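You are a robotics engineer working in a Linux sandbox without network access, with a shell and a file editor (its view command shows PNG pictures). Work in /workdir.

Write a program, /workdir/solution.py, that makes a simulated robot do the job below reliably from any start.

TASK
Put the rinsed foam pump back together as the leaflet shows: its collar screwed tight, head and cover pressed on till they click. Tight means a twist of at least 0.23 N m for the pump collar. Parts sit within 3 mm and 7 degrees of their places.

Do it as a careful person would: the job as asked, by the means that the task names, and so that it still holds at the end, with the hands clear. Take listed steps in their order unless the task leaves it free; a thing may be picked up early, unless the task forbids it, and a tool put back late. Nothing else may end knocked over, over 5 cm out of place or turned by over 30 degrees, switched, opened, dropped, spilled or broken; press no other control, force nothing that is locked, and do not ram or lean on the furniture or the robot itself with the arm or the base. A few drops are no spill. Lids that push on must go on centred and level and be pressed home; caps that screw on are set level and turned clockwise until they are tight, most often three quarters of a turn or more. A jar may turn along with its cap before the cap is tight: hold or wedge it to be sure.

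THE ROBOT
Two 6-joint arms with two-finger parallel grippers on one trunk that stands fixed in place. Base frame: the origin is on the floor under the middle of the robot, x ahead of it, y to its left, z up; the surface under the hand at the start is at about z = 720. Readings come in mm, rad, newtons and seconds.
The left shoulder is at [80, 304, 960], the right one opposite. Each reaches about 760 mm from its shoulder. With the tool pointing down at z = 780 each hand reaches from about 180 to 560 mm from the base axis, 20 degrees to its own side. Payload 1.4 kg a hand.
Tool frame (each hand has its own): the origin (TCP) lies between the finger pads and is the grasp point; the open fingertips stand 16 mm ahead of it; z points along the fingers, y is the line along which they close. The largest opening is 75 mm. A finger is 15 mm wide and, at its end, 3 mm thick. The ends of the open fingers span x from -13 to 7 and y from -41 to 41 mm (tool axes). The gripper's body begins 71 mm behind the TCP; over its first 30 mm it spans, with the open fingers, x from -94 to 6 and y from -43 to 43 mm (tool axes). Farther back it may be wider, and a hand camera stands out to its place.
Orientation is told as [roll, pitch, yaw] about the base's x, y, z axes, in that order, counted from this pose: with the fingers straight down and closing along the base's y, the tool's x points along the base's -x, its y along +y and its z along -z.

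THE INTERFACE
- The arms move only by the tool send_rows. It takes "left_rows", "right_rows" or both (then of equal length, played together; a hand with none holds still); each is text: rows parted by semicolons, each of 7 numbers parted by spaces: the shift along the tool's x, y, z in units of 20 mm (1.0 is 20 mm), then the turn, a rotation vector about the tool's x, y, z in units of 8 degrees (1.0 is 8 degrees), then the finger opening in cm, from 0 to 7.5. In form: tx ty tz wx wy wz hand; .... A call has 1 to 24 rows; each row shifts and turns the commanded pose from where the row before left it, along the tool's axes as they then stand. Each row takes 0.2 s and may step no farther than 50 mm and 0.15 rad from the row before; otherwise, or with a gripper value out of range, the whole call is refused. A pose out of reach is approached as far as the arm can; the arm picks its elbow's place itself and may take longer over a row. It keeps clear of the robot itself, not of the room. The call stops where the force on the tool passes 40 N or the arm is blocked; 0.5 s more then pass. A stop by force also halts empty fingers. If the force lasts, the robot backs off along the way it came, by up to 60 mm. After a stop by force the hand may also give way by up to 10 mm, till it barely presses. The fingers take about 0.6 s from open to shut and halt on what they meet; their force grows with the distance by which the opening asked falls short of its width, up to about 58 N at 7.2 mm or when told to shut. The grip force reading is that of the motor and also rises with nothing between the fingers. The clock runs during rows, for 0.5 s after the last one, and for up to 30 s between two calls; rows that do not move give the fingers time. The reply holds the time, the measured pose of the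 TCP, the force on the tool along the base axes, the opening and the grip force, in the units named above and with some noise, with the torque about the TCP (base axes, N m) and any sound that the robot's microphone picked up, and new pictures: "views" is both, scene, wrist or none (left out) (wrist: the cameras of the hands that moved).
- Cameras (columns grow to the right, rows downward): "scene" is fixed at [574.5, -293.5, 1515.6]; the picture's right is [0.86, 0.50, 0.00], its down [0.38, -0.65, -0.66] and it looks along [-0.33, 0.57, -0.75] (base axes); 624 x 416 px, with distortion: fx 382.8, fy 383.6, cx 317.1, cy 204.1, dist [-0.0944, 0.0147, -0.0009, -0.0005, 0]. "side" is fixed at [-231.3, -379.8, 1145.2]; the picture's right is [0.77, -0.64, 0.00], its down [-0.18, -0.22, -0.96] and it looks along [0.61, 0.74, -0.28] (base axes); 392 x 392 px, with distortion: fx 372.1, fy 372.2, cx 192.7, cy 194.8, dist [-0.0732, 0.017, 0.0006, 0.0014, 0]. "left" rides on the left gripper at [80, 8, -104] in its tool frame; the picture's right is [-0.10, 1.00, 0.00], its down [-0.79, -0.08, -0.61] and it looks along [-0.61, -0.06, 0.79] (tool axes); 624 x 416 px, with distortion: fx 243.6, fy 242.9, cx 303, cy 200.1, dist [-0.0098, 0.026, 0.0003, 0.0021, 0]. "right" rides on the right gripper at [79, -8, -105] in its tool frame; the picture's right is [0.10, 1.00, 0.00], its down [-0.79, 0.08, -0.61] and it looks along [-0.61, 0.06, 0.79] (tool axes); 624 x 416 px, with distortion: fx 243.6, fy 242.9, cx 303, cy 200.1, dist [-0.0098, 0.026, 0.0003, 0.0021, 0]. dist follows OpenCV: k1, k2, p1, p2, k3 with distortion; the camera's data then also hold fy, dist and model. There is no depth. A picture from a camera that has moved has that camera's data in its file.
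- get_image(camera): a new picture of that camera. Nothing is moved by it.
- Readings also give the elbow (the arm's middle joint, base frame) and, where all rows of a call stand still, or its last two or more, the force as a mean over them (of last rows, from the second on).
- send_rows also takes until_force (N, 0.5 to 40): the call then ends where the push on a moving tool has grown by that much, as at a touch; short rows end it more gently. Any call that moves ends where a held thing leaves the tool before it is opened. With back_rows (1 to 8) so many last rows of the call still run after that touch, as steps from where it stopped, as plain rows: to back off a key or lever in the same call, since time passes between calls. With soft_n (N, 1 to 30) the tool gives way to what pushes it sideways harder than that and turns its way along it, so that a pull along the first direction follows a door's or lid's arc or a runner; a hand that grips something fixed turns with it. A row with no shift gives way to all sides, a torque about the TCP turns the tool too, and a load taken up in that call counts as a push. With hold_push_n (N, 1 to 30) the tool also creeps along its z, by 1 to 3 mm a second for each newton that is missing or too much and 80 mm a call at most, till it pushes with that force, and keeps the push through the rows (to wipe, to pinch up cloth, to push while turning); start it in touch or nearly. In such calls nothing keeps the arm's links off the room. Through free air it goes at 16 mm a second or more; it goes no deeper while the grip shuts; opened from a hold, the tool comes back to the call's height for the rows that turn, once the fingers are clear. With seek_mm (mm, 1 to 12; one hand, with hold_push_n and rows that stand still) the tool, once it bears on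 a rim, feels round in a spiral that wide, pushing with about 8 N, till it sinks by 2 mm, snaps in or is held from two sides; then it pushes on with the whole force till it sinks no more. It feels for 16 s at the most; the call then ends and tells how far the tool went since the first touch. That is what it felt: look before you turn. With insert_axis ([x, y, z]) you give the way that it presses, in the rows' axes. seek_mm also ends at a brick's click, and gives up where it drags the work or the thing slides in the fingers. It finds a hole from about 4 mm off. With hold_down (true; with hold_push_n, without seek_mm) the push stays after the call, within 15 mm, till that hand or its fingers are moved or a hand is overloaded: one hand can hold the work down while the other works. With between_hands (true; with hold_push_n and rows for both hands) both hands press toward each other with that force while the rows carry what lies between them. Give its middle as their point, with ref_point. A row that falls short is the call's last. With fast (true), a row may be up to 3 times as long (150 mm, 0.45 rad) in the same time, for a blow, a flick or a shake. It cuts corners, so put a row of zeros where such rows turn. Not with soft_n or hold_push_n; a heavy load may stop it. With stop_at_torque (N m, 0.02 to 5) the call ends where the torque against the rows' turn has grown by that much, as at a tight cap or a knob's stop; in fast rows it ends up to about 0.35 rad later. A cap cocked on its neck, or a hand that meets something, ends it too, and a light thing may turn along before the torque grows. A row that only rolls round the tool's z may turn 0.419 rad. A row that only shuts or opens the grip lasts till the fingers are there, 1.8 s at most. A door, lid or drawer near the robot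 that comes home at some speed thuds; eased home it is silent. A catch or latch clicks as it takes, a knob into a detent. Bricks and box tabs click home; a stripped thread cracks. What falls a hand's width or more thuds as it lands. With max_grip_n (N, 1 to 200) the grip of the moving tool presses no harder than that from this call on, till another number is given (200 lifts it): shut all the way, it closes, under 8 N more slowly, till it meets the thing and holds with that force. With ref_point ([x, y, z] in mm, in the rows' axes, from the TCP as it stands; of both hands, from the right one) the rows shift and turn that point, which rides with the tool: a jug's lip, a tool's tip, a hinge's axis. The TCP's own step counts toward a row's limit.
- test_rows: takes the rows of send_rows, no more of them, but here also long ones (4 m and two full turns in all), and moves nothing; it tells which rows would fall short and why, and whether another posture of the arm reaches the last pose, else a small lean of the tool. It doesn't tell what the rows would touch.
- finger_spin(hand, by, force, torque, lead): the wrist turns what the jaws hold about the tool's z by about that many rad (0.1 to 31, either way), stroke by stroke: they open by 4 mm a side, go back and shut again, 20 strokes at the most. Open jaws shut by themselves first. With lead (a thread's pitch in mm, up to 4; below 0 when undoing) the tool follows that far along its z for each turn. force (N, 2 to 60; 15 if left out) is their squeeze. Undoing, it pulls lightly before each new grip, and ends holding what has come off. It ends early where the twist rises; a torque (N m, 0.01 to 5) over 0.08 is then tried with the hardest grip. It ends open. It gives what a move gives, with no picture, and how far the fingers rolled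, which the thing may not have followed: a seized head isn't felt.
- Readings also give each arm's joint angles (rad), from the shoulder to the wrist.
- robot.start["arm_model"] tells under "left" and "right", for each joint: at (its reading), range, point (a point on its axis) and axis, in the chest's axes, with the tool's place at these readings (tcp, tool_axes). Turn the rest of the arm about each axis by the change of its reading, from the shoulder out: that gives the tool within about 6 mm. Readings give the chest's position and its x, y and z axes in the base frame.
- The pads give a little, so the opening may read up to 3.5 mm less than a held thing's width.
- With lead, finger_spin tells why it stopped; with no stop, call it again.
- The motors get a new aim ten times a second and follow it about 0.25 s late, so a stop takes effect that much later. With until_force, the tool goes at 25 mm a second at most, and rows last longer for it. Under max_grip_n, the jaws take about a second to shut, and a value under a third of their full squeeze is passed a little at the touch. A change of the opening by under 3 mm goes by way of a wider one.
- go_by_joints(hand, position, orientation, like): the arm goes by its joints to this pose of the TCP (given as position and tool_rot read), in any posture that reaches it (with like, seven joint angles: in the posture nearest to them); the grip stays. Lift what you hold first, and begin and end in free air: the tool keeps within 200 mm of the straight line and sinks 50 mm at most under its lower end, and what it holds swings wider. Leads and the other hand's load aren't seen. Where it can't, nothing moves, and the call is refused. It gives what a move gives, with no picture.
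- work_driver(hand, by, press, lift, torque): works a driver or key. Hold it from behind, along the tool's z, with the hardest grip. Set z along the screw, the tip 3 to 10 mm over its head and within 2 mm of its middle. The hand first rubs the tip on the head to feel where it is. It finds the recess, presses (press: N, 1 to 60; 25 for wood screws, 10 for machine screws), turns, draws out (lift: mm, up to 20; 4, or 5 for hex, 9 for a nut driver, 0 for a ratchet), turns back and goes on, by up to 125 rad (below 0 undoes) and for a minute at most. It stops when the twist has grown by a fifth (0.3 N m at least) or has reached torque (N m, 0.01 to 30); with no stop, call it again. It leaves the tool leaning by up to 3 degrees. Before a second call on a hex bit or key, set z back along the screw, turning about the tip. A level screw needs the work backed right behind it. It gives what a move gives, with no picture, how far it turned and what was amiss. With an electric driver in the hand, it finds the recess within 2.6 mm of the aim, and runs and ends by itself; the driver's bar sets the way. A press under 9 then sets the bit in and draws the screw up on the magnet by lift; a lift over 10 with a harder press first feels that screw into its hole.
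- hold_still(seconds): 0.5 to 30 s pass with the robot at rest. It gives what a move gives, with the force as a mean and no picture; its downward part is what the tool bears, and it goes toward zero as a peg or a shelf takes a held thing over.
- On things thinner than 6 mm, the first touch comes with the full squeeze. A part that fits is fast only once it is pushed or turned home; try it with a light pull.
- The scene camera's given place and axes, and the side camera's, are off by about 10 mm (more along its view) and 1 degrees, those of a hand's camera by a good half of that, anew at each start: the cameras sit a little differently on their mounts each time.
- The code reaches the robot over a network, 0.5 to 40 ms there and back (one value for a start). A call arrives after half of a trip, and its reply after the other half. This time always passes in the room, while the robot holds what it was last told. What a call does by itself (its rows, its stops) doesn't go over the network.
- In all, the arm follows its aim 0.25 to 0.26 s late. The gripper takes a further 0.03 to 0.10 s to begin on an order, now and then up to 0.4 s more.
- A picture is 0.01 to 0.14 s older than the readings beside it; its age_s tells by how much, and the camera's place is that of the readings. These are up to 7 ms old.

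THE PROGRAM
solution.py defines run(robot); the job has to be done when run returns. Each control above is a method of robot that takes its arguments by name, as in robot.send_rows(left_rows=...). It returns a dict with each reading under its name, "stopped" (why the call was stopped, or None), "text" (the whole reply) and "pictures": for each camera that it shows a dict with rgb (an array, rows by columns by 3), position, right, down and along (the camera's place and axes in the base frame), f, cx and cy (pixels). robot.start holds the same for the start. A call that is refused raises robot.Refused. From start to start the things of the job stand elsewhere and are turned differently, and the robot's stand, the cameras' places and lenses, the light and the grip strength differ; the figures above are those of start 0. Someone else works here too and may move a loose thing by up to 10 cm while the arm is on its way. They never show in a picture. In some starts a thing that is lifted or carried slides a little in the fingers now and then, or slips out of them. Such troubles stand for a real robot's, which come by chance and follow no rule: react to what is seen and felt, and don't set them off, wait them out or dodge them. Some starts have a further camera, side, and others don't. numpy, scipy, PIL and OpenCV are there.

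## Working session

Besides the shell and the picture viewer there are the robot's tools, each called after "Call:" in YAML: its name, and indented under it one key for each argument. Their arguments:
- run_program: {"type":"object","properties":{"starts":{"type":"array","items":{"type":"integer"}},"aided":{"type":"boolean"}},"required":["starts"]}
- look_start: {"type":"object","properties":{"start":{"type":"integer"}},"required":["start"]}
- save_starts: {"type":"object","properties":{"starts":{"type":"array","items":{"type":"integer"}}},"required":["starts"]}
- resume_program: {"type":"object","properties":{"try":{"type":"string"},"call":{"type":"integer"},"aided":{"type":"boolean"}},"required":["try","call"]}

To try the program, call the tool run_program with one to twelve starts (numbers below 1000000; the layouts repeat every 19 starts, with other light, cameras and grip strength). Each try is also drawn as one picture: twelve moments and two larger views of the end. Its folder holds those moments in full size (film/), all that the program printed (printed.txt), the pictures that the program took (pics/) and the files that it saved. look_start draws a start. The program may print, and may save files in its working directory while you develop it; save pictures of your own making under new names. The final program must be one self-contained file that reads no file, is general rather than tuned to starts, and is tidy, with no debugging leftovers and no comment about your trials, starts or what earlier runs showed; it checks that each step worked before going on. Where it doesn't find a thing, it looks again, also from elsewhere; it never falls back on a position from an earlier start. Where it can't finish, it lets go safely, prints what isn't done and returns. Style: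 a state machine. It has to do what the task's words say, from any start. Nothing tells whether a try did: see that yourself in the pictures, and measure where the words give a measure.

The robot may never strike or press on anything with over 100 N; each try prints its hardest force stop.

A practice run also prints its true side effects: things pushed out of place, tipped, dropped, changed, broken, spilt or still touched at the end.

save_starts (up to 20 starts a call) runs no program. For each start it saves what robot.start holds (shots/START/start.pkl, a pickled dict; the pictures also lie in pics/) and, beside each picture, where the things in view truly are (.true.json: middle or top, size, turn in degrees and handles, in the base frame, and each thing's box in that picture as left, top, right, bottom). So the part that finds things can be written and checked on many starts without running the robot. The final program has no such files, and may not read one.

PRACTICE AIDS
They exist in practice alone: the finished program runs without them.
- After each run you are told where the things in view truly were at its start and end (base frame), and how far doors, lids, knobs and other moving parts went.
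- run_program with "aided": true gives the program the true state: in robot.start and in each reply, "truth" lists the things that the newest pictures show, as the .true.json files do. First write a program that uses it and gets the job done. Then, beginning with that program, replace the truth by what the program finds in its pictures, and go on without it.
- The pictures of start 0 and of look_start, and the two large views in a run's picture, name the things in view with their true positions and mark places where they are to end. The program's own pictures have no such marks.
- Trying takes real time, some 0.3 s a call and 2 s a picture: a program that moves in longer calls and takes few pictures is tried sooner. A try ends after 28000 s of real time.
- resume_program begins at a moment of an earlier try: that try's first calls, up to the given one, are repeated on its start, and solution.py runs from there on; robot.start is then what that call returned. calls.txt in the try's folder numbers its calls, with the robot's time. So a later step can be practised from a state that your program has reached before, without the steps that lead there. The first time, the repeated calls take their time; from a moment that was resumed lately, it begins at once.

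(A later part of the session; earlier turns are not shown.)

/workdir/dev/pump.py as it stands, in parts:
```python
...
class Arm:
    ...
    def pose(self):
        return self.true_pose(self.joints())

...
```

Call:
run_program:
  starts: [29,19,20,22,24,26,32]
  aided: true

```text
start 29: the program ran to its end; ended at 1048 s after 599 calls; force stops 0; side effects: none; picture: runs/040_start29/film.png
truly, at the start (base frame, mm): pump bottle middle [584.0, -51.0, 779.0], turned 134.0 degrees; pump barrel middle [464.0, 211.0, 732.0], turned 149.0 degrees; pump spring middle [254.0, 305.0, 727.0], turned 94.0 degrees; valve pin middle [340.0, 318.0, 748.0], turned -90.0 degrees; pump piston middle [405.0, 460.0, 743.0], turned 52.0 degrees; foam mesh middle [421.0, 224.0, 730.0], turned 170.0 degrees; pump collar middle [322.0, 138.0, 735.0], turned 121.0 degrees; pump head middle [503.0, 11.0, 734.0], turned -92.0 degrees; pump cover middle [401.0, 85.0, 747.0], turned -93.0 degrees; filter housing middle [355.0, -145.0, 785.0], turned -90.0 degrees; parts holder middle [385.0, 318.0, 762.0], turned -90.0 degrees; filter housing middle [443.0, -145.0, 785.0], turned -90.0 degrees; drip grid middle [277.0, -200.0, 733.0], turned -90.0 degrees; sediment cartridge middle [355.0, -240.0, 777.0], turned -90.0 degrees; carbon cartridge middle [443.0, -240.0, 777.0], turned -90.0 degrees; filter housing middle [531.0, -145.0, 785.0], turned -90.0 degrees
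truly, at the end (base frame, mm): pump bottle middle [279.0, 22.0, 779.0], turned 160.0 degrees; pump barrel middle [280.0, 22.0, 789.0], turned 21.0 degrees; pump spring middle [279.0, 22.0, 800.0], turned -177.0 degrees; pump collar middle [279.0, 22.0, 841.0], turned 56.0 degrees; pump head middle [278.0, 20.0, 872.0], turned -31.0 degrees; pump cover middle [279.0, 22.0, 867.0], turned -133.0 degrees; sediment cartridge middle [355.0, -240.0, 777.0], turned -90.0 degrees; seal ring middle [295.0, -352.0, 734.0], turned -90.0 degrees; filter housing middle [355.0, -145.0, 785.0], turned -90.0 degrees; seal ring middle [295.0, -440.0, 734.0], turned -90.0 degrees; parts holder middle [385.0, 309.0, 762.0], turned -88.0 degrees; carbon cartridge middle [443.0, -240.0, 777.0], turned -90.0 degrees; drip grid middle [277.0, -200.0, 733.0], turned -90.0 degrees; seal rest middle [295.0, -440.0, 726.0], turned -90.0 degrees; filter housing middle [443.0, -145.0, 785.0], turned -90.0 degrees; seal ring middle [295.0, -528.0, 734.0], turned -90.0 degrees
setback: the spring cannot be gripped where it seems to be
The pump is assembled.
END calls 599 pics 109 real 1605 cpu 164 setbacks 1 MB 355

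start 19: the program ran to its end; ended at 893 s after 590 calls; force stops 0; side effects: pump collar is still touched; picture: runs/040_start19/film.png
truly, at the start (base frame, mm): pump bottle middle [304.0, 473.0, 779.0], turned -115.0 degrees; pump barrel middle [323.0, 160.0, 732.0], turned 41.0 degrees; pump spring middle [424.0, 113.0, 738.0], turned -70.0 degrees; valve pin middle [326.0, 352.0, 748.0], turned -91.0 degrees; pump piston middle [365.0, 242.0, 743.0], turned 177.0 degrees; foam mesh middle [466.0, 169.0, 730.0], turned 177.0 degrees; pump collar middle [322.0, -2.0, 735.0], turned 162.0 degrees; pump head middle [410.0, 204.0, 734.0], turned 0.0 degrees; pump cover middle [468.0, -52.0, 747.0], turned 143.0 degrees; sediment cartridge middle [305.0, -240.0, 777.0], turned -90.0 degrees; carbon cartridge middle [393.0, -240.0, 777.0], turned -90.0 degrees; seal ring middle [245.0, -352.0, 734.0], turned -90.0 degrees; parts holder middle [371.0, 351.0, 762.0], turned -91.0 degrees; seal ring middle [245.0, -440.0, 734.0], turned -90.0 degrees; filter housing middle [305.0, -145.0, 785.0], turned -90.0 degrees; seal rest middle [245.0, -440.0, 726.0], turned -90.0 degrees
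truly, at the end (base frame, mm): pump bottle middle [319.0, 168.0, 856.0], turned 43.0 degrees; pump barrel middle [319.0, 167.0, 866.0], turned -50.0 degrees; pump piston middle [320.0, 166.0, 921.0], turned -132.0 degrees; foam mesh middle [466.0, 169.0, 730.0], turned 177.0 degrees; pump collar middle [319.0, 166.0, 918.0], turned -67.0 degrees; pump head middle [410.0, 204.0, 734.0], turned 0.0 degrees; pump cover middle [468.0, -52.0, 747.0], turned 143.0 degrees; sediment cartridge middle [305.0, -240.0, 777.0], turned -90.0 degrees; carbon cartridge middle [393.0, -240.0, 777.0], turned -90.0 degrees; parts holder middle [371.0, 351.0, 762.0], turned -90.0 degrees; seal ring middle [245.0, -352.0, 734.0], turned -90.0 degrees; filter housing middle [305.0, -145.0, 785.0], turned -90.0 degrees; drip grid middle [227.0, -200.0, 733.0], turned -90.0 degrees; seal ring middle [245.0, -440.0, 734.0], turned -90.0 degrees; filter housing middle [393.0, -145.0, 785.0], turned -90.0 degrees; seal rest middle [245.0, -440.0, 726.0], turned -90.0 degrees
setback: there is no room for the left arm where it should go
setback: there is no room for the left arm where it should go
setback: there is no room for the left arm where it should go
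Not done: the mesh is not fitted; the head is not fitted; the cover is not fitted; the col
END calls 590 pics 94 real 1537 cpu 115 setbacks 20 MB 337

start 20: the program ran to its end; ended at 1324 s after 608 calls; force stops 0; side effects: none; picture: runs/040_start20/film.png
truly, at the start (base frame, mm): pump bottle middle [359.0, 243.0, 779.0], turned 179.0 degrees; pump barrel middle [485.0, 110.0, 732.0], turned 159.0 degrees; pump spring middle [446.0, 186.0, 738.0], turned 9.0 degrees; valve pin middle [269.0, 320.0, 748.0], turned -90.0 degrees; pump piston middle [222.0, 76.0, 743.0], turned 68.0 degrees; foam mesh middle [460.0, 220.0, 730.0], turned 6.0 degrees; pump collar middle [343.0, 1.0, 735.0], turned -54.0 degrees; pump head middle [243.0, 224.0, 734.0], turned -130.0 degrees; pump cover middle [385.0, 134.0, 747.0], turned 10.0 degrees; filter housing middle [305.0, -145.0, 785.0], turned -90.0 degrees; filter housing middle [393.0, -145.0, 785.0], turned -90.0 degrees; parts holder middle [314.0, 320.0, 762.0], turned -90.0 degrees; sediment cartridge middle [305.0, -240.0, 777.0], turned -90.0 degrees; filter housing middle [481.0, -145.0, 785.0], turned -90.0 degrees; drip grid middle [227.0, -200.0, 733.0], turned -90.0 degrees; carbon cartridge middle [393.0, -240.0, 777.0], turned -90.0 degrees
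truly, at the end (base frame, mm): pump bottle middle [371.0, 232.0, 779.0], turned 74.0 degrees; pump barrel middle [371.0, 233.0, 789.0], turned 14.0 degrees; pump spring middle [371.0, 233.0, 800.0], turned -141.0 degrees; pump piston middle [371.0, 233.0, 844.0], turned -36.0 degrees; foam mesh middle [460.0, 220.0, 730.0], turned 6.0 degrees; pump collar middle [371.0, 232.0, 841.0], turned 34.0 degrees; pump head middle [243.0, 224.0, 734.0], turned -130.0 degrees; pump cover middle [385.0, 134.0, 747.0], turned 10.0 degrees; sediment cartridge middle [305.0, -240.0, 777.0], turned -90.0 degrees; parts holder middle [318.0, 322.0, 762.0], turned -90.0 degrees; seal ring middle [245.0, -352.0, 734.0], turned -90.0 degrees; carbon cartridge middle [393.0, -240.0, 777.0], turned -90.0 degrees; filter housing middle [305.0, -145.0, 785.0], turned -90.0 degrees; seal ring middle [245.0, -440.0, 734.0], turned -90.0 degrees; drip grid middle [227.0, -200.0, 733.0], turned -90.0 degrees; filter housing middle [393.0, -145.0, 785.0], turned -90.0 degrees
setback: the bottle is nowhere to be seen
setback: the bottle is nowhere to be seen
setback: the bottle is nowhere to be seen
Not done: the mesh is not fitted; the head is not fitted; the cover is not fitted; the col
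END calls 608 pics 133 real 1798 cpu 325 setbacks 21 MB 407

start 22: the program ran to its end; ended at 1295 s after 823 calls; force stops 0; side effects: none; picture: runs/040_start22/film.png
truly, at the start (base frame, mm): pump bottle middle [427.0, 452.0, 779.0], turned -139.0 degrees; pump barrel middle [541.0, 239.0, 732.0], turned -7.0 degrees; pump spring middle [343.0, 97.0, 738.0], turned 104.0 degrees; valve pin middle [311.0, 307.0, 748.0], turned -87.0 degrees; pump piston middle [517.0, 68.0, 743.0], turned -177.0 degrees; foam mesh middle [450.0, 241.0, 730.0], turned 119.0 degrees; pump collar middle [435.0, 172.0, 735.0], turned 77.0 degrees; pump head middle [438.0, 9.0, 734.0], turned 53.0 degrees; pump cover middle [328.0, 214.0, 747.0], turned -112.0 degrees; parts holder middle [356.0, 310.0, 762.0], turned -87.0 degrees; filter housing middle [355.0, -145.0, 785.0], turned -90.0 degrees; filter housing middle [443.0, -145.0, 785.0], turned -90.0 degrees; drip grid middle [277.0, -200.0, 733.0], turned -90.0 degrees; sediment cartridge middle [355.0, -240.0, 777.0], turned -90.0 degrees; filter housing middle [531.0, -145.0, 785.0], turned -90.0 degrees; carbon cartridge middle [443.0, -240.0, 777.0], turned -90.0 degrees
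truly, at the end (base frame, mm): pump bottle middle [275.0, 110.0, 779.0], turned 161.0 degrees; pump barrel middle [275.0, 110.0, 789.0], turned -112.0 degrees; pump spring middle [275.0, 110.0, 800.0], turned 94.0 degrees; valve pin middle [275.0, 110.0, 815.0], turned -170.0 degrees; pump piston middle [275.0, 110.0, 844.0], turned 28.0 degrees; foam mesh middle [275.0, 109.0, 868.0], turned -21.0 degrees; pump collar middle [275.0, 110.0, 841.0], turned 159.0 degrees; pump head middle [277.0, 112.0, 872.0], turned 151.0 degrees; pump cover middle [275.0, 110.0, 867.0], turned -113.0 degrees; sediment cartridge middle [355.0, -240.0, 777.0], turned -90.0 degrees; seal ring middle [295.0, -352.0, 734.0], turned -90.0 degrees; parts holder middle [356.0, 310.0, 762.0], turned -87.0 degrees; filter housing middle [355.0, -145.0, 785.0], turned -90.0 degrees; seal ring middle [295.0, -440.0, 734.0], turned -90.0 degrees; carbon cartridge middle [443.0, -240.0, 777.0], turned -90.0 degrees; drip grid middle [277.0, -200.0, 733.0], turned -90.0 degrees
setback: the mesh does not go in
setback: the mesh is not where it was
setback: the cover left the fingers
The pump is assembled.
END calls 823 pics 155 real 2021 cpu 187 setbacks 7 MB 356

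start 24: the program ran to its end; ended at 1523 s after 842 calls; force stops 0; side effects: none; picture: runs/040_start24/film.png
truly, at the start (base frame, mm): pump bottle middle [270.0, 229.0, 779.0], turned 5.0 degrees; pump barrel middle [377.0, 280.0, 734.0], turned 44.0 degrees; pump spring middle [412.0, 426.0, 738.0], turned 44.0 degrees; valve pin middle [267.0, 331.0, 748.0], turned -87.0 degrees; pump piston middle [431.0, 77.0, 743.0], turned 46.0 degrees; foam mesh middle [492.0, 165.0, 730.0], turned -135.0 degrees; pump collar middle [385.0, -60.0, 735.0], turned -146.0 degrees; pump head middle [409.0, 19.0, 734.0], turned 38.0 degrees; pump cover middle [369.0, 153.0, 747.0], turned 101.0 degrees; filter housing middle [305.0, -145.0, 785.0], turned -90.0 degrees; parts holder middle [312.0, 333.0, 762.0], turned -87.0 degrees; filter housing middle [393.0, -145.0, 785.0], turned -90.0 degrees; filter housing middle [481.0, -145.0, 785.0], turned -90.0 degrees; sediment cartridge middle [305.0, -240.0, 777.0], turned -90.0 degrees; drip grid middle [227.0, -200.0, 733.0], turned -90.0 degrees; carbon cartridge middle [393.0, -240.0, 777.0], turned -90.0 degrees
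truly, at the end (base frame, mm): pump bottle middle [280.0, 203.0, 779.0], turned -84.0 degrees; pump barrel middle [280.0, 204.0, 789.0], turned -79.0 degrees; pump piston middle [280.0, 204.0, 844.0], turned -24.0 degrees; foam mesh middle [280.0, 203.0, 868.0], turned -4.0 degrees; pump collar middle [280.0, 203.0, 841.0], turned -40.0 degrees; pump head middle [278.0, 202.0, 872.0], turned -56.0 degrees; pump cover middle [280.0, 203.0, 867.0], turned -150.0 degrees; sediment cartridge middle [305.0, -240.0, 777.0], turned -90.0 degrees; carbon cartridge middle [393.0, -240.0, 777.0], turned -90.0 degrees; parts holder middle [312.0, 333.0, 762.0], turned -87.0 degrees; seal ring middle [245.0, -352.0, 734.0], turned -90.0 degrees; filter housing middle [305.0, -145.0, 785.0], turned -90.0 degrees; filter housing middle [393.0, -145.0, 785.0], turned -90.0 degrees; seal ring middle [245.0, -440.0, 734.0], turned -90.0 degrees; drip grid middle [227.0, -200.0, 733.0], turned -90.0 degrees; seal rest middle [245.0, -440.0, 726.0], turned -90.0 degrees
setback: the head is not between the fingers
setback: the head is not where it seemed to be
setback: the head is not where it seemed to be
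The pump is assembled.
END calls 842 pics 165 real 2123 cpu 239 setbacks 9 MB 358

start 26: the program ran to its end; ended at 1745 s after 888 calls; force stops 0; side effects: none; picture: runs/040_start26/film.png
truly, at the start (base frame, mm): pump bottle middle [261.0, 114.0, 779.0], turned 0.0 degrees; pump barrel middle [366.0, 183.0, 732.0], turned 179.0 degrees; pump spring middle [265.0, 47.0, 738.0], turned -64.0 degrees; valve pin middle [264.0, 313.0, 748.0], turned -79.0 degrees; pump piston middle [412.0, 162.0, 743.0], turned -105.0 degrees; foam mesh middle [240.0, 458.0, 730.0], turned -4.0 degrees; pump collar middle [452.0, 25.0, 735.0], turned -40.0 degrees; pump head middle [430.0, 227.0, 734.0], turned -24.0 degrees; pump cover middle [244.0, 210.0, 747.0], turned -108.0 degrees; filter housing middle [305.0, -145.0, 785.0], turned -90.0 degrees; parts holder middle [308.0, 321.0, 762.0], turned -79.0 degrees; filter housing middle [393.0, -145.0, 785.0], turned -90.0 degrees; sediment cartridge middle [305.0, -240.0, 777.0], turned -90.0 degrees; filter housing middle [481.0, -145.0, 785.0], turned -90.0 degrees; drip grid middle [227.0, -200.0, 733.0], turned -90.0 degrees; carbon cartridge middle [393.0, -240.0, 777.0], turned -90.0 degrees
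truly, at the end (base frame, mm): pump bottle middle [283.0, 101.0, 779.0], turned 113.0 degrees; pump barrel middle [283.0, 102.0, 789.0], turned 135.0 degrees; pump spring middle [283.0, 102.0, 800.0], turned 60.0 degrees; pump piston middle [283.0, 102.0, 844.0], turned 12.0 degrees; pump collar middle [283.0, 101.0, 841.0], turned -126.0 degrees; pump head middle [282.0, 99.0, 872.0], turned -33.0 degrees; pump cover middle [283.0, 101.0, 867.0], turned -118.0 degrees; sediment cartridge middle [305.0, -240.0, 777.0], turned -90.0 degrees; seal ring middle [245.0, -352.0, 734.0], turned -90.0 degrees; carbon cartridge middle [393.0, -240.0, 777.0], turned -90.0 degrees; parts holder middle [308.0, 321.0, 762.0], turned -79.0 degrees; filter housing middle [305.0, -145.0, 785.0], turned -90.0 degrees; seal ring middle [245.0, -440.0, 734.0], turned -90.0 degrees; drip grid middle [227.0, -200.0, 733.0], turned -90.0 degrees; filter housing middle [393.0, -145.0, 785.0], turned -90.0 degrees; seal rest middle [245.0, -440.0, 726.0], turned -90.0 degrees
setback: the piston is not on the pump
setback: the collar left the fingers
setback: the mesh left the fingers
The pump is assembled.
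END calls 888 pics 167 real 2665 cpu 371 setbacks 19 MB 375

start 32: the program ran to its end; ended at 1248 s after 674 calls; force stops 0; side effects: none; picture: runs/040_start32/film.png
truly, at the start (base frame, mm): pump bottle middle [230.0, 228.0, 779.0], turned 161.0 degrees; pump barrel middle [400.0, 55.0, 732.0], turned -56.0 degrees; pump spring middle [331.0, 457.0, 738.0], turned 136.0 degrees; valve pin middle [272.0, 333.0, 748.0], turned -86.0 degrees; pump piston middle [331.0, 152.0, 743.0], turned 58.0 degrees; foam mesh middle [339.0, 267.0, 730.0], turned -160.0 degrees; pump collar middle [270.0, 16.0, 735.0], turned 43.0 degrees; pump head middle [218.0, 119.0, 734.0], turned 162.0 degrees; pump cover middle [453.0, 211.0, 747.0], turned -68.0 degrees; parts holder middle [317.0, 336.0, 762.0], turned -86.0 degrees; filter housing middle [305.0, -145.0, 785.0], turned -90.0 degrees; filter housing middle [393.0, -145.0, 785.0], turned -90.0 degrees; filter housing middle [481.0, -145.0, 785.0], turned -90.0 degrees; sediment cartridge middle [305.0, -240.0, 777.0], turned -90.0 degrees; drip grid middle [227.0, -200.0, 733.0], turned -90.0 degrees; carbon cartridge middle [393.0, -240.0, 777.0], turned -90.0 degrees
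truly, at the end (base frame, mm): pump bottle middle [199.0, 6.0, 779.0], turned 146.0 degrees; pump barrel middle [199.0, 6.0, 789.0], turned 9.0 degrees; pump spring middle [199.0, 6.0, 800.0], turned 145.0 degrees; pump piston middle [199.0, 6.0, 844.0], turned 48.0 degrees; foam mesh middle [339.0, 267.0, 730.0], turned -160.0 degrees; pump collar middle [199.0, 6.0, 841.0], turned -74.0 degrees; pump head middle [167.0, 100.0, 734.0], turned -109.0 degrees; pump cover middle [453.0, 211.0, 747.0], turned -68.0 degrees; sediment cartridge middle [305.0, -240.0, 777.0], turned -90.0 degrees; seal ring middle [245.0, -352.0, 734.0], turned -90.0 degrees; carbon cartridge middle [393.0, -240.0, 777.0], turned -90.0 degrees; filter housing middle [305.0, -145.0, 785.0], turned -90.0 degrees; parts holder middle [338.0, 346.0, 762.0], turned -88.0 degrees; seal ring middle [245.0, -440.0, 734.0], turned -90.0 degrees; drip grid middle [227.0, -200.0, 733.0], turned -90.0 degrees; seal rest middle [245.0, -440.0, 726.0], turned -90.0 degrees
setback: a motion was refused: row 1 steps farther than a row can; nothing moved
setback: the collar left the fingers
setback: the bottle is nowhere to be seen
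Not done: the mesh is not fitted; the head is not fitted; the cover is not fitted; the col
END calls 661 pics 106 real 1865 cpu 181 setbacks 21 MB 354
```

```bash
cd /workdir/runs; cat > ../dev/lg.sh <<'E'
#!/bin/sh
# lg.sh RUN FROM_PATTERN [N]: the log from a pattern on, without steering
grep -v '^    steer' /workdir/runs/$1/log.txt | sed 's/ real[0-9]* sim[0-9]*//; s/; the commanded pose.*//; s/  */ /g' | grep -A${3:-40} -m1 "$2" | cut -c1-${4:-150}
E
sh ../dev/lg.sh 040_start19 LIFT_PUMP 22; echo; sh ../dev/lg.sh 040_start20 'DROPPED pump' 26; echo; sh ../dev/lg.sh 040_start32 'DROPPED pump' 60
```

```text
LIFT_PUMP mesh call497
 054_seen_collar l d[ 0.8 0.3 -0.3] s2.31 tilt0 T[ 5. -4.8 -0.4] 0
 gap 49.4 50.8
HOLD_BOTTLE mesh call509
 055_hold_bottle r d[-0.3 1.2 1.4] s0.53 tilt1 T[ 6.2 -4.3 -0.6] 3
 gap 56.5 58.0
TIGHTEN mesh call519
 regrip [ 2. 0. -3.8] [ 1.9 -0.1 -2.6]
 gap 49.5 50.8
LOWER_PUMP mesh call551
setback: there is no room for the left arm where it should go
RECOVER mesh call556
LOWER_PUMP mesh call556
setback: there is no room for the left arm where it should go
RECOVER mesh call558
LOWER_PUMP mesh call558
setback: there is no room for the left arm where it should go
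RECOVER mesh call560
LOWER_PUMP mesh call560
setback: there is no room for the left arm where it should go
RECOVER mesh call562
LOWER_PUMP mesh call562
setback: there is no room for the left arm where it should go

DROPPED pump row 3 of 5 at [372. 235. 872.] gap 19.1
setback: the collar left the fingers
RECOVER mesh call398
FIND_PUMP mesh call400
 048 hunt bottle at [370. 240.] [542.3 168.9 748.4] s0.40 tilt91 T[171.3 -63.1 -30.6] 0 T [371. 232. 779.]
 050 study(2) None
 align 1.52 [-4.7 -6.3 -2.3]
 051 hunt bottle at [350. 300.] None T [371. 232. 779.]
 align 1.45 [-6. 1.3 -1.3]
 052 hunt bottle at [390. 300.] None T [371. 232. 779.]
 053 hunt bottle at [310. 140.] None T [371. 232. 779.]
 054 hunt bottle at [390. 180.] None T [371. 232. 779.]
 055 hunt bottle at [370. 400.] None T [371. 232. 779.]
 056 hunt bottle at [350. 40.] None T [371. 232. 779.]
 align 1.28 [ 0.7 -2.3 -0.7]
 057 hunt bottle at [390. 300.] None T [371. 232. 779.]
 058 hunt bottle at [230. 260.] None T [371. 232. 779.]
 059 hunt bottle at [230. 0.] None T [371. 232. 779.]
 060 hunt bottle at [570. -60.] None T [371. 232. 779.]
 061 hunt bottle at [210. -60.] None T [371. 232. 779.]
 062 hunt bottle at [ 570. -100.] None T [371. 232. 779.]
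 063 hunt bottle at [190. 260.] None T [371. 232. 779.]
 064 hunt bottle at [190. 520.] None T [371. 232. 779.]
 065 hunt bottle at [310. 420.] None T [371. 232. 779.]
setback: the bottle is nowhere to be seen
RECOVER mesh call468
FIND_PUMP mesh call468

DROPPED pump row 10 of 11 at [197. 6. 930.] gap 0.0
setback: the collar left the fingers
RECOVER mesh call591
FIND_PUMP mesh call591
 060 hunt bottle at [230. 0.] None T [199. 6. 779.]
 061 hunt bottle at [190. 20.] None T [199. 6. 779.]
 062 hunt bottle at [210. 100.] None T [199. 6. 779.]
 063 hunt bottle at [190. -40.] None T [199. 6. 779.]
 064 hunt bottle at [210. 140.] None T [199. 6. 779.]
 065 hunt bottle at [210. -80.] None T [199. 6. 779.]
 066 hunt bottle at [390. -40.] None T [199. 6. 779.]
 067 hunt bottle at [310. 240.] None T [199. 6. 779.]
 068 hunt bottle at [250. 400.] None T [199. 6. 779.]
 069 hunt bottle at [470. 320.] None T [199. 6. 779.]
 070 hunt bottle at [430. 480.] None T [199. 6. 779.]
 071 hunt bottle at [ 210. -100.] None T [199. 6. 779.]
 072 hunt bottle at [590. 480.] None T [199. 6. 779.]
 073 hunt bottle at [590. -60.] None T [199. 6. 779.]
 074 hunt bottle at [490. 180.] None T [199. 6. 779.]
 075 hunt bottle at [ 570. -100.] None T [199. 6. 779.]
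setback: the bottle is nowhere to be seen
GIVE_UP mesh call659
Not done: the mesh is not fitted; the head is not fitted; the cover is not fitted; the collar is not tight
END calls 661 pics 106 real 1865 cpu 181 setbacks 21 MB 354
```

```bash
cd /workdir/runs; sh ../dev/lg.sh 040_start32 'SCREW' 58 | grep -v spun; grep -A70 -m1 TIGHTEN 040_start32/log.txt | sed 's/ *steer //' | tr '\n' ' ' | cut -c1-1500
```

```text
SCREW mesh call280
 032_seen_collar l d[ 1.1 -0.8 -0.3] s1.99 tilt0 T[ 5.1 -0.6 -0.2] 0
 gap 49.5 50.8
 033_seen_collar l d[ 1.4 -2.8 -0.4] s2.06 tilt0 T[ 4.4 -1.8 2.7] 0
 gap 49.6 50.8
 034_seen_collar l d[-1.5 -3.1 -0.7] s2.02 tilt0 T[ 3.7 -1.3 4.5] 0
 gap 49.6 50.8
setback: a motion was refused: row 1 steps farther than a row can; nothing moved
RECOVER mesh call317
SCREW mesh call319
 035_seen_collar l d[ -4.5 -11.2 -0.8] s2.00 tilt0 T[ 4.1 -2.5 5.3] 0
 gap 50.0 50.8
setback: a motion was refused: row 1 steps farther than a row can; nothing moved
RECOVER mesh call326
SCREW mesh call328
 036_seen_collar l d[-9.4 -4.9 -0.5] s1.98 tilt0 T[ 3.7 -0.4 5.7] 0
 gap 50.0 50.8
setback: a motion was refused: row 1 steps farther than a row can; nothing moved
RECOVER mesh call336
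 [337] left hand out of reach, approached as far as the arm can: row 1 (row 1: the arm can't take that pose from this posture; short by 0.0 mm and 0.0
SCREW mesh call338
 037_seen_collar l d[-12. -12.1 -1.1] s2.07 tilt0 T[ 2.7 -5.5 5. ] 0
 [344] left hand out of reach, approached as far as the arm can: row 1 (row 1: joint 6 at its end (1 is at the shoulder); short by 4.0 mm and 0.017 ra
setback: the left arm could not get there
RECOVER mesh call344
SCREW mesh call344
 038_seen_collar l d[-0.5 3.8 -0.6] s1.99 tilt0 T[ 2.2 -5.6 5.6] 0
 gap 49.5 50.8
 039_seen_collar l d[ 1.5 -6.3 -0.6] s1.76 tilt0 T[ 5. -1.3 5.6] 0
 gap 50.0 50.8
setback: a motion was refused: row 1 steps farther than a row can; nothing moved
RECOVER mesh call366
SCREW mesh call368
 040_seen_collar l d[-7.7 -9.2 -0.8] s1.88 tilt0 T[ 3.3 -3.5 5.3] 0
 gap 49.4 50.8
setback: a motion was refused: row 1 steps farther than a row can; nothing moved
RECOVER mesh call375
SCREW mesh call377
 041_seen_collar l d[ 4.2 -16.3 -0.8] s1.75 tilt0 T[ 1.5 -3.9 5.4] 0
 gap 49.7 50.8
setback: a motion was refused: row 1 steps farther than a row can; nothing moved
```

```bash
cd /workdir/runs; sh ../dev/lg.sh 040_start26 'DROPPED pin' 150 125 | grep -v 'RECOVER\|align\|spun\|  *gap'
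```

```text
setback: the pin left the fingers
 016 hunt pin at [290. 240.] [277.3 265.1 724.8] s0.74 tilt83 T[-2.7 -5.9 -1.2] 81 T [280. 271. 726.]
 018 study(2) [280.7 263.4 727.9] s0.83 tilt82 T[ 0.7 -7.6 1.9] 81
 020 study(2) [281.8 264.9 724.4] s0.75 tilt81 T[ 1.8 -6.1 -1.6] 81
FETCH pin call164
 grip l pinch14 play22 aside0 lean1.20 m1.4 goal [340.6 209. 724.5] [-0.5 0.9 0.1]
 021_pick_pin l d[ 0.8 -4.1 0.1] s0.75 tilt82 T[ 2.6 -10.2 -1.5] 81
 022_pick_pin l d[1. 0.2 0.5] s0.72 tilt83 T[ 3.6 -10. -0.9] 81
PUT_DOWN pin call177
 023_seen_pin l d[-2.1 -1.1 -0.6] s0.75 tilt84 T[-0.6 -8.1 -0.1] 85
 025 study(2) [339.4 207. 724.8] s0.84 tilt85 T[ 0.4 -9. 0.8] 85
FETCH pin call195
 grip l pinch42 play22 aside0 lean1.20 m2.0 
 026_pick_pin l d[-0.4 -1.3 -0.4] s0.73 tilt85 T[ 0.1 -10.3 0.4] 85
 027_pick_pin l d[1. 1.1 1.8] s0.66 tilt85 T[ 1.1 -9.2 2.2] 85
INSERT pin call208
 028_cmp_pin m0.1/0.1/1.1/0.6 foot142.4 d[3.8 1.5] tilt1.8 lift0.0 bot0.38 bar0.88 pin0.73 T foot141 d[5. 1.] tilt4
 029_cmp_pin m0.1/0.1/1.1/0.6 foot128.8 d[-0.5 -0.2] tilt2.0 lift0.0 bot0.42 bar0.85 pin0.80 T foot129 d[1. 0.] tilt2
CHECK pin call233
 030_seen_barrel l d[-4.9 -1. 0.2] s1.77 tilt0 T[-1.7 -7.9 0.2] 0
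 bore 64.5 447.25
 030_peer_pin PEER [-0.1 -0.4 0. ] T[-1.7 -7.9 0. ] 0
setback: the pin is not seated
FETCH pin call240
setback: the pin cannot be gripped where it seems to be
 030 hunt pin at [250. 100.] None T [261. 113. 815.]
 031 hunt pin at [290. 120.] [446.1 -24.3 725. ] s0.50 tilt99 T[ 185.1 -137.3 -90. ] 0 T [261. 113. 815.]
 033 study(2) None
 034 hunt pin at [230. 140.] None T [261. 113. 815.]
 035 hunt pin at [290. 160.] None T [261. 113. 815.]
 036 hunt pin at [230. 60.] None T [261. 113. 815.]
 036 hunt pin at [250. 100.] None T [261. 113. 815.]
 037 hunt pin at [250. 140.] None T [261. 113. 815.]
 037 hunt pin at [250. 100.] None T [261. 113. 815.]
 038 hunt pin at [190. 80.] None T [261. 113. 815.]
 038 hunt pin at [250. 100.] None T [261. 113. 815.]
 039 hunt pin at [330. -60.] None T [261. 113. 815.]
 040 hunt pin at [230. 240.] None T [261. 113. 815.]
 041 hunt pin at [250. 140.] None T [261. 113. 815.]
 042 hunt pin at [410. 460.] None T [261. 113. 815.]
 043 hunt pin at [210. 480.] None T [261. 113. 815.]
 044 hunt pin at [ 270. -100.] None T [261. 113. 815.]
setback: the pin is nowhere to be seen
CHECK pin call305
 045_seen_barrel l d[1. 1. 0.] s1.75 tilt0 T[-0.7 -6.9 0. ] 0
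 bore 66.25 447.25
 045_peer_pin PEER [ 0.3 -0.2 0. ] T[-0.7 -6.9 0. ] 0
FETCH piston call309
 grip l pinch38 play22 aside0 lean0.00 m2.0 
 046_pick_piston l d[ 3.3 1.8 -0. ] s0.73 tilt0 T[ -0.4 -10.3 0.6] 0
 047_pick_piston l d[0.9 1.5 0.2] s0.71 tilt0 T[ 0.5 -8.9 0.8] 0
INSERT piston call323
setback: the piston left the fingers
 048 hunt piston at [410. 140.] None T [402. 212. 743.]
 049 hunt piston at [410. 180.] [403.2 203.9 743.1] s0.65 tilt0 T[ 1.2 -8.1 0.1] 0 T [402. 212. 743.]
 051 study(2) None
 052 hunt piston at [470. 80.] None T [370. 261. 743.]
 053 hunt piston at [290. 140.] None T [370. 261. 743.]
 053 hunt piston at [430. 220.] None T [370. 261. 743.]
 053 hunt piston at [430. 220.] None T [370. 261. 743.]
 053 hunt piston at [270. 100.] None T [370. 261. 743.]
 054 hunt piston at [450. 20.] None T [370. 261. 743.]
 055 hunt piston at [230. 160.] None T [370. 261. 743.]
 056 hunt piston at [250. 60.] None T [370. 261. 743.]
 057 hunt piston at [490. 300.] None T [370. 261. 743.]
 057 hunt piston at [270. 100.] None T [370. 261. 743.]
 057 hunt piston at [430. 220.] None T [370. 261. 743.]
 058 hunt piston at [470. 400.] None T [370. 261. 743.]
 059 hunt piston at [270. 420.] None T [370. 261. 743.]
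 059 hunt piston at [270. 100.] None T [370. 261. 743.]
setback: the piston is nowhere to be seen
CHECK piston call380
 061_cmp_piston m1.4/0.1/1.3/0.1 CHECK 0.9 tilt0.0 bot0.76 bar0.94 pis0.00 T -101.1 tilt0
setback: the piston is not on the pump
 062 hunt piston at [290. 100.] None T [370. 261. 743.]
 062 hunt piston at [250. 120.] None T [370. 261. 743.]
 063 hunt piston at [230. 80.] None T [370. 261. 743.]
 064 hunt piston at [290. 140.] None T [370. 261. 743.]
 065 hunt piston at [230. 160.] None T [370. 261. 743.]
 066 hunt piston at [210. 40.] None T [370. 261. 743.]
 066 hunt piston at [250. 120.] None T [370. 261. 743.]
 067 hunt piston at [210. 200.] [369.9 250.9 742.7] s0.50 tilt0 T[ -0.1 -10.1 -0.3] 0 T [370. 261. 743.]
 069 study(2) [371.9 254.4 743.3] s0.56 tilt0 T[ 1.9 -6.6 0.3] 0
FETCH piston call428
 grip l pinch38 play22 aside0 lean0.00 m2.0 
 070_pick_piston l d[-0.3 -0.5 -0.3] s0.68 tilt0 T[ 1.6 -7.1 -0. ] 0
 071_pick_piston l d[ 1. -0.7 0. ] s0.63 tilt0 T[ 2.6 -7.8 0. ] 0
INSERT piston call440
 072_cmp_piston m1.6/0.7/1.3/0.7 foot151.1 d[ 3.7 -4.1] tilt1.4 lift-0.1 bot0.65 bar0.87 pis0.86 T foot150 d[ 5. -2.] tilt2
 073_cmp_piston m1.7/0.7/1.3/0.7 foot129.8 d[-0.2 1.2] tilt0.5 lift-1.0 bot0.66 bar0.79 pis0.86 T foot129 d[1. 3.] tilt3
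CHECK piston call465
 074_cmp_piston m1.7/0.6/1.3/0.7 CHECK -0.9 tilt0.5 bot0.67 bar0.86 pis0.83 T -0.1 tilt0
FETCH collar call466
 grip l pinch9 play22 aside0 lean0.00 m1.9 
 075_pick_collar l d[6.1 3.3 0.2] s0.69 tilt0 T[-1.3 -9.7 0.4] 0
 076_pick_collar l d[0.3 0.3 0.5] s0.67 tilt0 T[-1.1 -9.4 0.8] 0
INSERT collar call481
 [483] heard: thud
setback: the collar left the fingers
 077 hunt collar at [290. 80.] [320.6 -53.7 741.9] s0.68 tilt93 T[-13.4 -4.7 6.9] 180 T [334. -49. 735.]
 079 study(2) [332.3 -56.6 743.2] s0.74 tilt102 T[-1.7 -7.6 8.2] 180
 081 study(2) [326.9 -57.4 743.3] s0.65 tilt100 T[-7.1 -8.4 8.3] 180
FETCH collar call509
 grip l pinch9 play22 aside0 lean1.65 m1.5 goal [379.2 113. 745.4] [-0.3 1. 0. ]
 082_pick_collar l d[-0.6 -0.2 1.2] s0.59 tilt96 T[-7.6 -8.6 9.5] 180
 083_pick_collar l d[ 0.2 -1.3 1.3] s0.52 tilt97 T[ -7.5 -10. 10.8] 180
PUT_DOWN collar call521
 084_seen_collar l d[-1.1 8.9 0.6] s0.56 tilt81 T[-3.9 -3.1 11. ] 180
 086 study(2) [379.8 116.3 736.2] s0.77 tilt180 T[-2.2 -8.7 1.2] 180
FETCH collar call543
 grip r pinch9 play22 aside0 lean2.40 m1.0 goal [379.2 113. 745.4] [-0.3 1. 0. ]
 087_pick_collar r d[ 3.4 2.5 -2.2] s0.74 tilt180 T[ 1.2 -6.1 -1. ] 180
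 088_pick_collar r d[ 1.1 0.2 -1.3] s0.74 tilt180 T[ 2.3 -5.9 -2.3] 180
PUT_DOWN collar call559
 089_seen_collar r d[-8. -0.1 -2.1] s0.61 tilt90 T[ 0.2 -5.1 -1.7] 90
 091 study(2) [368.8 110.3 743.9] s0.70 tilt88 T[-2.2 -7.7 -1.1] 90
FETCH collar call581
 grip l pinch9 play22 aside0 lean1.05 m1.9 
 092_pick_collar l d[-1.5 -5.4 0.2] s0.67 tilt93 T[ -3.7 -13.1 -0.9] 90
 093_pick_collar l d[1.4 0.8 2.4] s0.60 tilt91 T[ -2.2 -12.3 1.4] 90
INSERT collar call596
 094_cmp_collar m1.0/0.7/1.8/0.8 foot174.1 d[ 8.5 -3.4] tilt0.4 lift-0.8 bot0.65 bar0.90 pis0.91 col0.61 T foot173 d[ 7. -1.]
 095_cmp_collar m0.8/0.7/1.3/0.8 foot150.3 d[0.2 1.2] tilt0.4 lift-0.5 bot0.68 bar0.56 pis0.62 col0.64 T foot149 d[-1. 2.] ti
CHECK collar call625
 096_cmp_collar m1.3/0.8/1.1/0.8 CHECK 4.9 tilt0.4 bot0.71 bar0.00 pis0.82 col0.88 T 6.0 tilt0
SCREW mesh call626
 097_seen_collar l d[-8.5 0.1 -0.2] s2.20 tilt0 T[-2.2 -7. -0. ] 0
```

```bash
cd /workdir/runs; sh ../dev/lg.sh 040_start24 'DROPPED' 200 125 | grep -v 'RECOVER\|align\|spun\|cmp_\|CHECK \|regrip' | head -90
```

```text
DROPPED barrel row 6 of 7 at [411. 238. 793.] gap 0.0
setback: the barrel left the fingers
 005 hunt barrel at [370. 260.] [357.2 278.2 734. ] s0.53 tilt85 T[-10.8 -6.8 -0. ] 84 T [368. 285. 734.]
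 007 study(2) [357.2 278.7 730.6] s0.68 tilt84 T[-10.8 -6.3 -3.4] 84
 009 study(2) [356.9 279. 730.8] s0.69 tilt84 T[-11.1 -6. -3.2] 84
FETCH barrel call84
 grip l pinch110 play22 aside0 lean1.20 m2.0 
 010_pick_barrel l d[-0.8 2.1 4.9] s0.69 tilt85 T[-11.9 -3.9 1.7] 84
 011_pick_barrel l d[0.9 0.8 0.6] s0.68 tilt85 T[-11. -3.2 2.3] 84
 gap 37.0 38.0
INSERT barrel call96
FETCH spring call126
 grip l pinch32 play22 aside0 lean0.00 m2.0 
 016_pick_spring l d[-0.1 2.5 0.8] s0.68 tilt0 T[-9.4 -2.2 0.8] 0
 017_pick_spring l d[-0.1 1.3 0.5] s0.71 tilt0 T[-9.5 -1. 1.3] 0
 gap 8.3 10.0
INSERT spring call141
 020_seen_barrel l d[ 0. 1. -0.] s1.88 tilt0 T[-10.9 -2.6 -0. ] 0
 bore 65.5 447.25
 020_peer_spring PEER [-0.1 -0.5 0. ] T[-11.9 -1.6 0. ] 0
FETCH pin call167
 grip l pinch42 play22 aside0 lean0.00 m1.9 
 021_pick_pin l d[ 4. 1.3 -0.5] s0.76 tilt0 T[-7.5 -0.1 -0.5] 0
 022_pick_pin l d[ 0. -0.2 0. ] s0.61 tilt0 T[-7.4 -0.3 -0.5] 0
 gap 4.9 5.2
INSERT pin call181
 025_seen_barrel l d[-1. 0. -0.] s1.87 tilt0 T[-10.8 -2.6 -0. ] 0
 bore 64.0 447.25
 025_peer_pin PEER [-0.8 -0.5 0. ] T[-10.8 -2.6 0. ] 0
FETCH piston call206
 grip l pinch38 play22 aside0 lean0.00 m2.0 
 026_pick_piston l d[-2. -0.1 -1.1] s0.73 tilt0 T[-16. -5.4 -0.5] 0
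 027_pick_piston l d[ 0.4 0.3 -0.6] s0.71 tilt0 T[-15.6 -5.1 -1.1] 0
 gap 11.8 12.4
INSERT piston call219
FETCH collar call243
 grip l pinch9 play22 aside0 lean0.60 m0.7 
 031_pick_collar l d[ 0.9 1.7 -3.1] s0.63 tilt0 T[-15.3 -3.2 -2.9] 0
 032_pick_collar l d[ 0.9 -0.8 -1.1] s0.57 tilt0 T[-14.4 -4. -4. ] 0
 gap 49.5 50.8
INSERT collar call259
SCREW mesh call291
 036_seen_collar l d[ 0.2 -2.1 -0.1] s2.38 tilt0 T[-9.6 -3.5 0. ] 0
 gap 50.1 50.8
 037_seen_collar l d[-0.9 -1.1 -0.1] s2.30 tilt0 T[-9.1 -2.9 3.1] 0
 gap 50.2 50.8
 038_seen_collar l d[-0.1 -8.2 -1. ] s2.10 tilt0 T[-8.5 -7.8 4.2] 0
 gap 49.4 50.8
CHECK_COLLAR mesh call335
LIFT_PUMP mesh call340
 040_seen_collar l d[2. 2. 0.1] s2.28 tilt0 T[-7.6 -1.7 0. ] 0
 gap 49.3 50.8
HOLD_BOTTLE mesh call351
 041_hold_bottle r d[-6. 0.5 -0.4] s0.60 tilt1 T[-14.2 -0.4 0.8] 1
 gap 57.3 58.0
TIGHTEN mesh call358
LOWER_PUMP mesh call365
CHECK_COLLAR mesh call380
FETCH mesh call384
 grip l pinch18 play22 aside0 lean0.00 m2.0 
 043_pick_mesh l d[ 2.8 1.8 -1.1] s0.73 tilt0 T[-10.7 -4.5 -1.1] 0
 044_pick_mesh l d[ 1.1 1.9 -1.1] s0.67 tilt0 T[-9.6 -2.6 -2.2] 0
 gap 11.4 12.0
INSERT mesh call398
FETCH head call421
 grip l pinch23 play22 aside0 lean0.00 m2.0 
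 048_pick_head l d[ 0.5 0.9 -0.2] s0.46 tilt0 T[-15.9 -3.4 -0.6] 0
 nozzle [ 0.6 -0.8 0. ]
setback: the head's nozzle would be between the fingers
FETCH head call429
 grip l pinch23 play22 aside0 lean0.07 m1.9 
 049_pick_head l d[-0.4 1.5 -1.1] s0.50 tilt0 T[-16.3 -1.9 -1.6] 0
 050_pick_head l d[ 0.3 -0.7 -1. ] s0.45 tilt0 T[-16. -2.6 -2.7] 0
 gap 29.7 31.2
INSERT head call443
 [445] heard: thud
DROPPED head row 9 of 20 at [367. 100. 894.] gap 0.1
setback: the head left the fingers
 051 hunt head at [350. 80.] [355.8 98. 734.6] s0.50 tilt0 T[-21.2 -5. 0.6] 0 T [377. 103. 734.]
 053 study(2) [364.9 102. 732.7] s0.52 tilt64 T[-12.1 -1. -1.3] 0
 055 study(2) [365.4 103.5 732.1] s0.54 tilt78 T[-11.6 0.5 -1.9] 0
FETCH head call467
 grip l pinch23 play11 aside-3 lean1.05 m-2.0 goal [257.7 72.3 732.9] [ 0.7 -0.7 0.3]
 056_pick_head l d[-6.8 -1.7 1.6] s0.32 tilt77 T[-18.5 -1.2 -0.3] 0
 057_pick_head l d[ 1. 1. -0.2] s0.34 tilt79 T[-17.5 -0.2 -0.5] 0
 058_pick_head l d[0.4 0.2 2. ] s0.26 tilt88 T[-17. -0. 1.6] 0
 gap 0.2 31.2
setback: the head is not between the fingers
 059 hunt head at [350. 80.] [398.1 111.4 730. ] s0.51 tilt73 T[-11.9 -6.6 -2. ] 74 T [410. 118. 732.]
 061 study(2) [391.9 107. 733.2] s0.42 tilt77 T[-18.1 -11. 1.2] 74
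```

```bash
cd /workdir/runs; sh ../dev/lg.sh 040_start22 'DROPPED mesh' 200 135 | grep -v 'RECOVER\|align\|spun\|CHECK \|regrip' | head -60; grep -h 'DROPPED' 040_*/log.txt | cut -c1-200 | sed 's/.*DROPPED//' | tr '\n' ';'; sed -n '/^SCREW/,$p' 040_start32/log.txt | head -24 | cut -c1-150
```

```text
DROPPED mesh row 4 of 15 at [471. 248. 825.] gap 0.0
setback: the mesh left the fingers
 051 hunt mesh at [470. 240.] [499.2 210.8 725.1] s0.74 tilt76 T[-5.8 -3.2 -0.9] 90 T [505. 214. 726.]
 053 study(2) [502.7 208.1 724. ] s0.73 tilt89 T[-2.3 -5.9 -2. ] 90
 055 study(2) [502.7 208.4 724.3] s0.75 tilt89 T[-2.3 -5.6 -1.7] 90
FETCH mesh call445
 grip l pinch18 play22 aside0 lean1.35 m1.5 
 056_pick_mesh l d[-0.1 -0.1 -0.7] s0.70 tilt82 T[-2.5 -5.7 -2.4] 90
 057_pick_mesh l d[1.6 0.7 0.2] s0.68 tilt81 T[-0.9 -5. -2.2] 90
 gap 11.5 12.0
INSERT mesh call458
 058_cmp_mesh m0.8/0.4/1.9/0.3 foot170.7 d[ 1.8 -1.1] tilt0.2 lift2.6 bot0.73 pis0.77 col0.84 mes0.35 T foot169 d[ 5. -1.] tilt9
 059_cmp_mesh m0.9/0.3/1.7/0.1 foot151.9 d[ 0.4 -1.1] tilt0.2 lift1.0 bot0.62 pis0.52 col0.87 mes0.29 T foot151 d[ 2. -1.] tilt9
 caught
 060_cmp_mesh m0.8/0.3/1.8/0.2 foot152.6 d[ 1.8 -0.2] tilt0.1 lift0.4 bot0.59 pis0.50 col0.89 mes0.31 T foot152 d[2. 0.] tilt10
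 caught
 061_cmp_mesh m0.9/0.3/1.8/0.1 foot151.7 d[0.2 0.1] tilt0.4 lift1.1 bot0.63 pis0.61 col0.89 mes0.33 T foot151 d[0. 0.] tilt10
 caught
 062_cmp_mesh m0.8/0.3/1.7/0.1 foot153.9 d[-0.2 0.3] tilt0.1 lift1.6 bot0.50 pis0.57 col0.92 mes0.33 T foot152 d[1. 1.] tilt10
 caught
 063_cmp_mesh m0.8/0.3/1.8/0.1 foot153.1 d[ 0.2 -1.3] tilt0.3 lift0.7 bot0.69 pis0.57 col0.92 mes0.24 T foot152 d[1. 0.] tilt10
setback: the mesh is not seen in the fingers
INSERT mesh call527
 064_cmp_mesh m1.0/0.4/1.9/0.1 foot167.9 d[0.4 0.8] tilt0.7 lift1.0 bot0.73 pis0.63 col0.87 mes0.27 T foot166 d[0. 0.] tilt10
 065_cmp_mesh m0.9/0.3/1.8/0.1 foot152.1 d[-0.2 -1.6] tilt0.3 lift1.1 bot0.62 pis0.67 col0.92 mes0.31 T foot151 d[ 0. -1.] tilt10
 caught
 066_cmp_mesh m0.9/0.3/1.7/0.2 foot152.1 d[ 0.4 -1.1] tilt0.4 lift0.5 bot0.63 pis0.65 col0.92 mes0.35 T foot150 d[0. 1.] tilt10
 caught
 067_cmp_mesh m0.8/0.3/1.8/0.1 foot151.2 d[-0.5 0.1] tilt0.4 lift0.2 bot0.60 pis0.60 col0.91 mes0.31 T foot150 d[-1. 1.] tilt10
 caught
 068_cmp_mesh m0.9/0.3/1.7/0.1 foot153.2 d[0.8 0.4] tilt0.3 lift1.8 bot0.66 pis0.53 col0.90 mes0.31 T foot151 d[1. 1.] tilt10
 caught
 069_cmp_mesh m0.9/0.3/1.7/0.1 foot151.1 d[ 0.8 -0.5] tilt0.4 lift0.9 bot0.80 pis0.62 col0.89 mes0.40 T foot149 d[1. 1.] tilt10
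 caught
 070_cmp_mesh m0.8/0.3/1.8/0.1 foot153.3 d[0.6 0.3] tilt0.2 lift2.1 bot0.69 pis0.65 col0.91 mes0.31 T foot151 d[0. 2.] tilt10
 caught
setback: the mesh does not go in
SET_ASIDE mesh call602
PUT_DOWN mesh call602
 071_seen_mesh l d[-2.3 -1.1 -1. ] s0.74 tilt76 T[-3. -6.4 -1.2] 90
 073 study(2) [387.3 120.2 725.4] s0.68 tilt89 T[-4.7 -3.8 -0.6] 90
FETCH mesh call627
 grip l pinch18 play22 aside0 lean1.35 m1.7 
 074_pick_mesh l d[-0.1 -0.2 0. ] s-0.00 tilt89 T[-100.8 -17. -0.6] 90
setback: the mesh is not where it was
 075 hunt mesh at [390. 120.] [481.9 131.3 725.2] s0.67 tilt76 T[-6.1 -5.7 -0.8] 90 T [488. 137. 726.]
 077 study(2) [485.2 131.8 726.1] s0.70 tilt88 T[-2.8 -5.2 0.1] 90
 079 study(2) [484.9 131.1 724.8] s0.78 tilt88 T[-3.1 -5.9 -1.2] 90
FETCH mesh call649
 grip l pinch18 play22 aside0 lean1.20 m1.9 
 080_pick_mesh l d[-1.3 -0.1 -0.5] s0.69 tilt83 T[-4.3 -6. -1.7] 90
 081_pick_mesh l d[0.4 0.2 1. ] s0.65 tilt83 T[-3.9 -5.7 -0.6] 90
 gap 11.0 12.0
INSERT mesh call661
 082_cmp_mesh m1.0/0.3/1.7/0.4 foot170.6 d[-1.6 -1.4] tilt1.1 lift1.3 bot0.51 pis0.59 col0.94 mes0.47 T foot168 d[-1. 0.] tilt8
 083_cmp_mesh m0.9/0.4/1.6/0.4 foot152.2 d[0.6 0.1] tilt0.7 lift1.7 bot0.49 pis0.52 col0.93 mes0.50 T foot150 d[1. 2.] tilt8
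FETCH head call691
 grip l pinch23 play22 aside0 lean0.07 m1.9 
 085_pick_head l d[1. 1.3 0.3] s0.53 tilt0 T[-6.1 -4.5 1. ] 0
 nozzle [0.6 0.8 0. ]
 bottle row 4 of 7 at [303. 465. 867.] gap 1.0; spring row 7 of 7 at [428. 120. 802.] gap 0.1; collar row 4 of 7 at [323.   4. 761.] gap 43.0; barrel row 3 of 7 at [514. 154. 776.] gap 0.0; pin row 4 of 7 at [274. 326. 806.] gap 0.1; pump row 3 of 5 at [372. 235. 872.] gap 19.1; bottle row 5 of 7 at [425. 455. 878.] gap 0.1; piston row 3 of 7 at [515.  66. 790.] gap 0.0; mesh row 4 of 15 at [471. 248. 825.] gap 0.0; cover row 5 of 5 at [329. 212. 878.] gap 0.0; barrel row 6 of 7 at [411. 238. 793.] gap 0.0; head row 9 of 20 at [367. 100. 894.] gap 0.1; pin row 6 of 13 at [281. 248. 874.] gap 0.0; piston row 2 of 14 at [407. 159. 822.] gap 0.4; collar row 12 of 16 at [294.  95. 908.] gap 0.2; mesh row 5 of 24 at [262. 446. 803.] gap 0.0; pump row 10 of 11 at [197.   6. 930.] gap 0.0;SCREW mesh call280 real726 sim463
  032_seen_collar l d[ 1.1 -0.8 -0.3] s1.99 tilt0 T[ 5.1 -0.6 -0.2] 0
  gap 49.5 50.8
  spun [  0.1  -3.4 122.8] [-0.9  0.2  9.7] 0.06
  spun [  0.2  -5.  121.8] [ 1.1 -1.1 10.3] 0.04
  spun [ -1.5  -2.8 121.5] [-2.  -1.4  9.7] 0.06
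  spun [  3.    1.7 121.1] [-2.  -1.5  8.4] 0.08
  033_seen_collar l d[ 1.4 -2.8 -0.4] s2.06 tilt0 T[ 4.4 -1.8  2.7] 0
  gap 49.6 50.8
  spun [ -1.4  -4.  122.9] [ 0.5 -0.8  9.2] 0.05
  spun [ -2.   -3.8 121.8] [-1.1 -0.6 12. ] 0.03
  spun [ -2.6  -2.2 121.8] [-2.2 -1.7 10.4] 0.06
  spun [  4.7   3.6 121.5] [-0.4 -2.3  5.7] 0.05
  034_seen_collar l d[-1.5 -3.1 -0.7] s2.02 tilt0 T[ 3.7 -1.3  4.5] 0
  gap 49.6 50.8
  spun [ -3.7  -6.6 123.9] [-0.9  0.2  8.8] 0.06
setback: a motion was refused: row 1 steps farther than a row can; nothing moved
RECOVER mesh call317 real897 sim546
SCREW mesh call319 real903 sim550
  035_seen_collar l d[ -4.5 -11.2  -0.8] s2.00 tilt0 T[ 4.1 -2.5  5.3] 0
  gap 50.0 50.8
  spun [ -7.6  -5.7 122.8] [ 1.  -0.2  9.5] 0.14
setback: a motion was refused: row 1 steps farther than a row can; nothing moved
RECOVER mesh call326 real920 sim563
```

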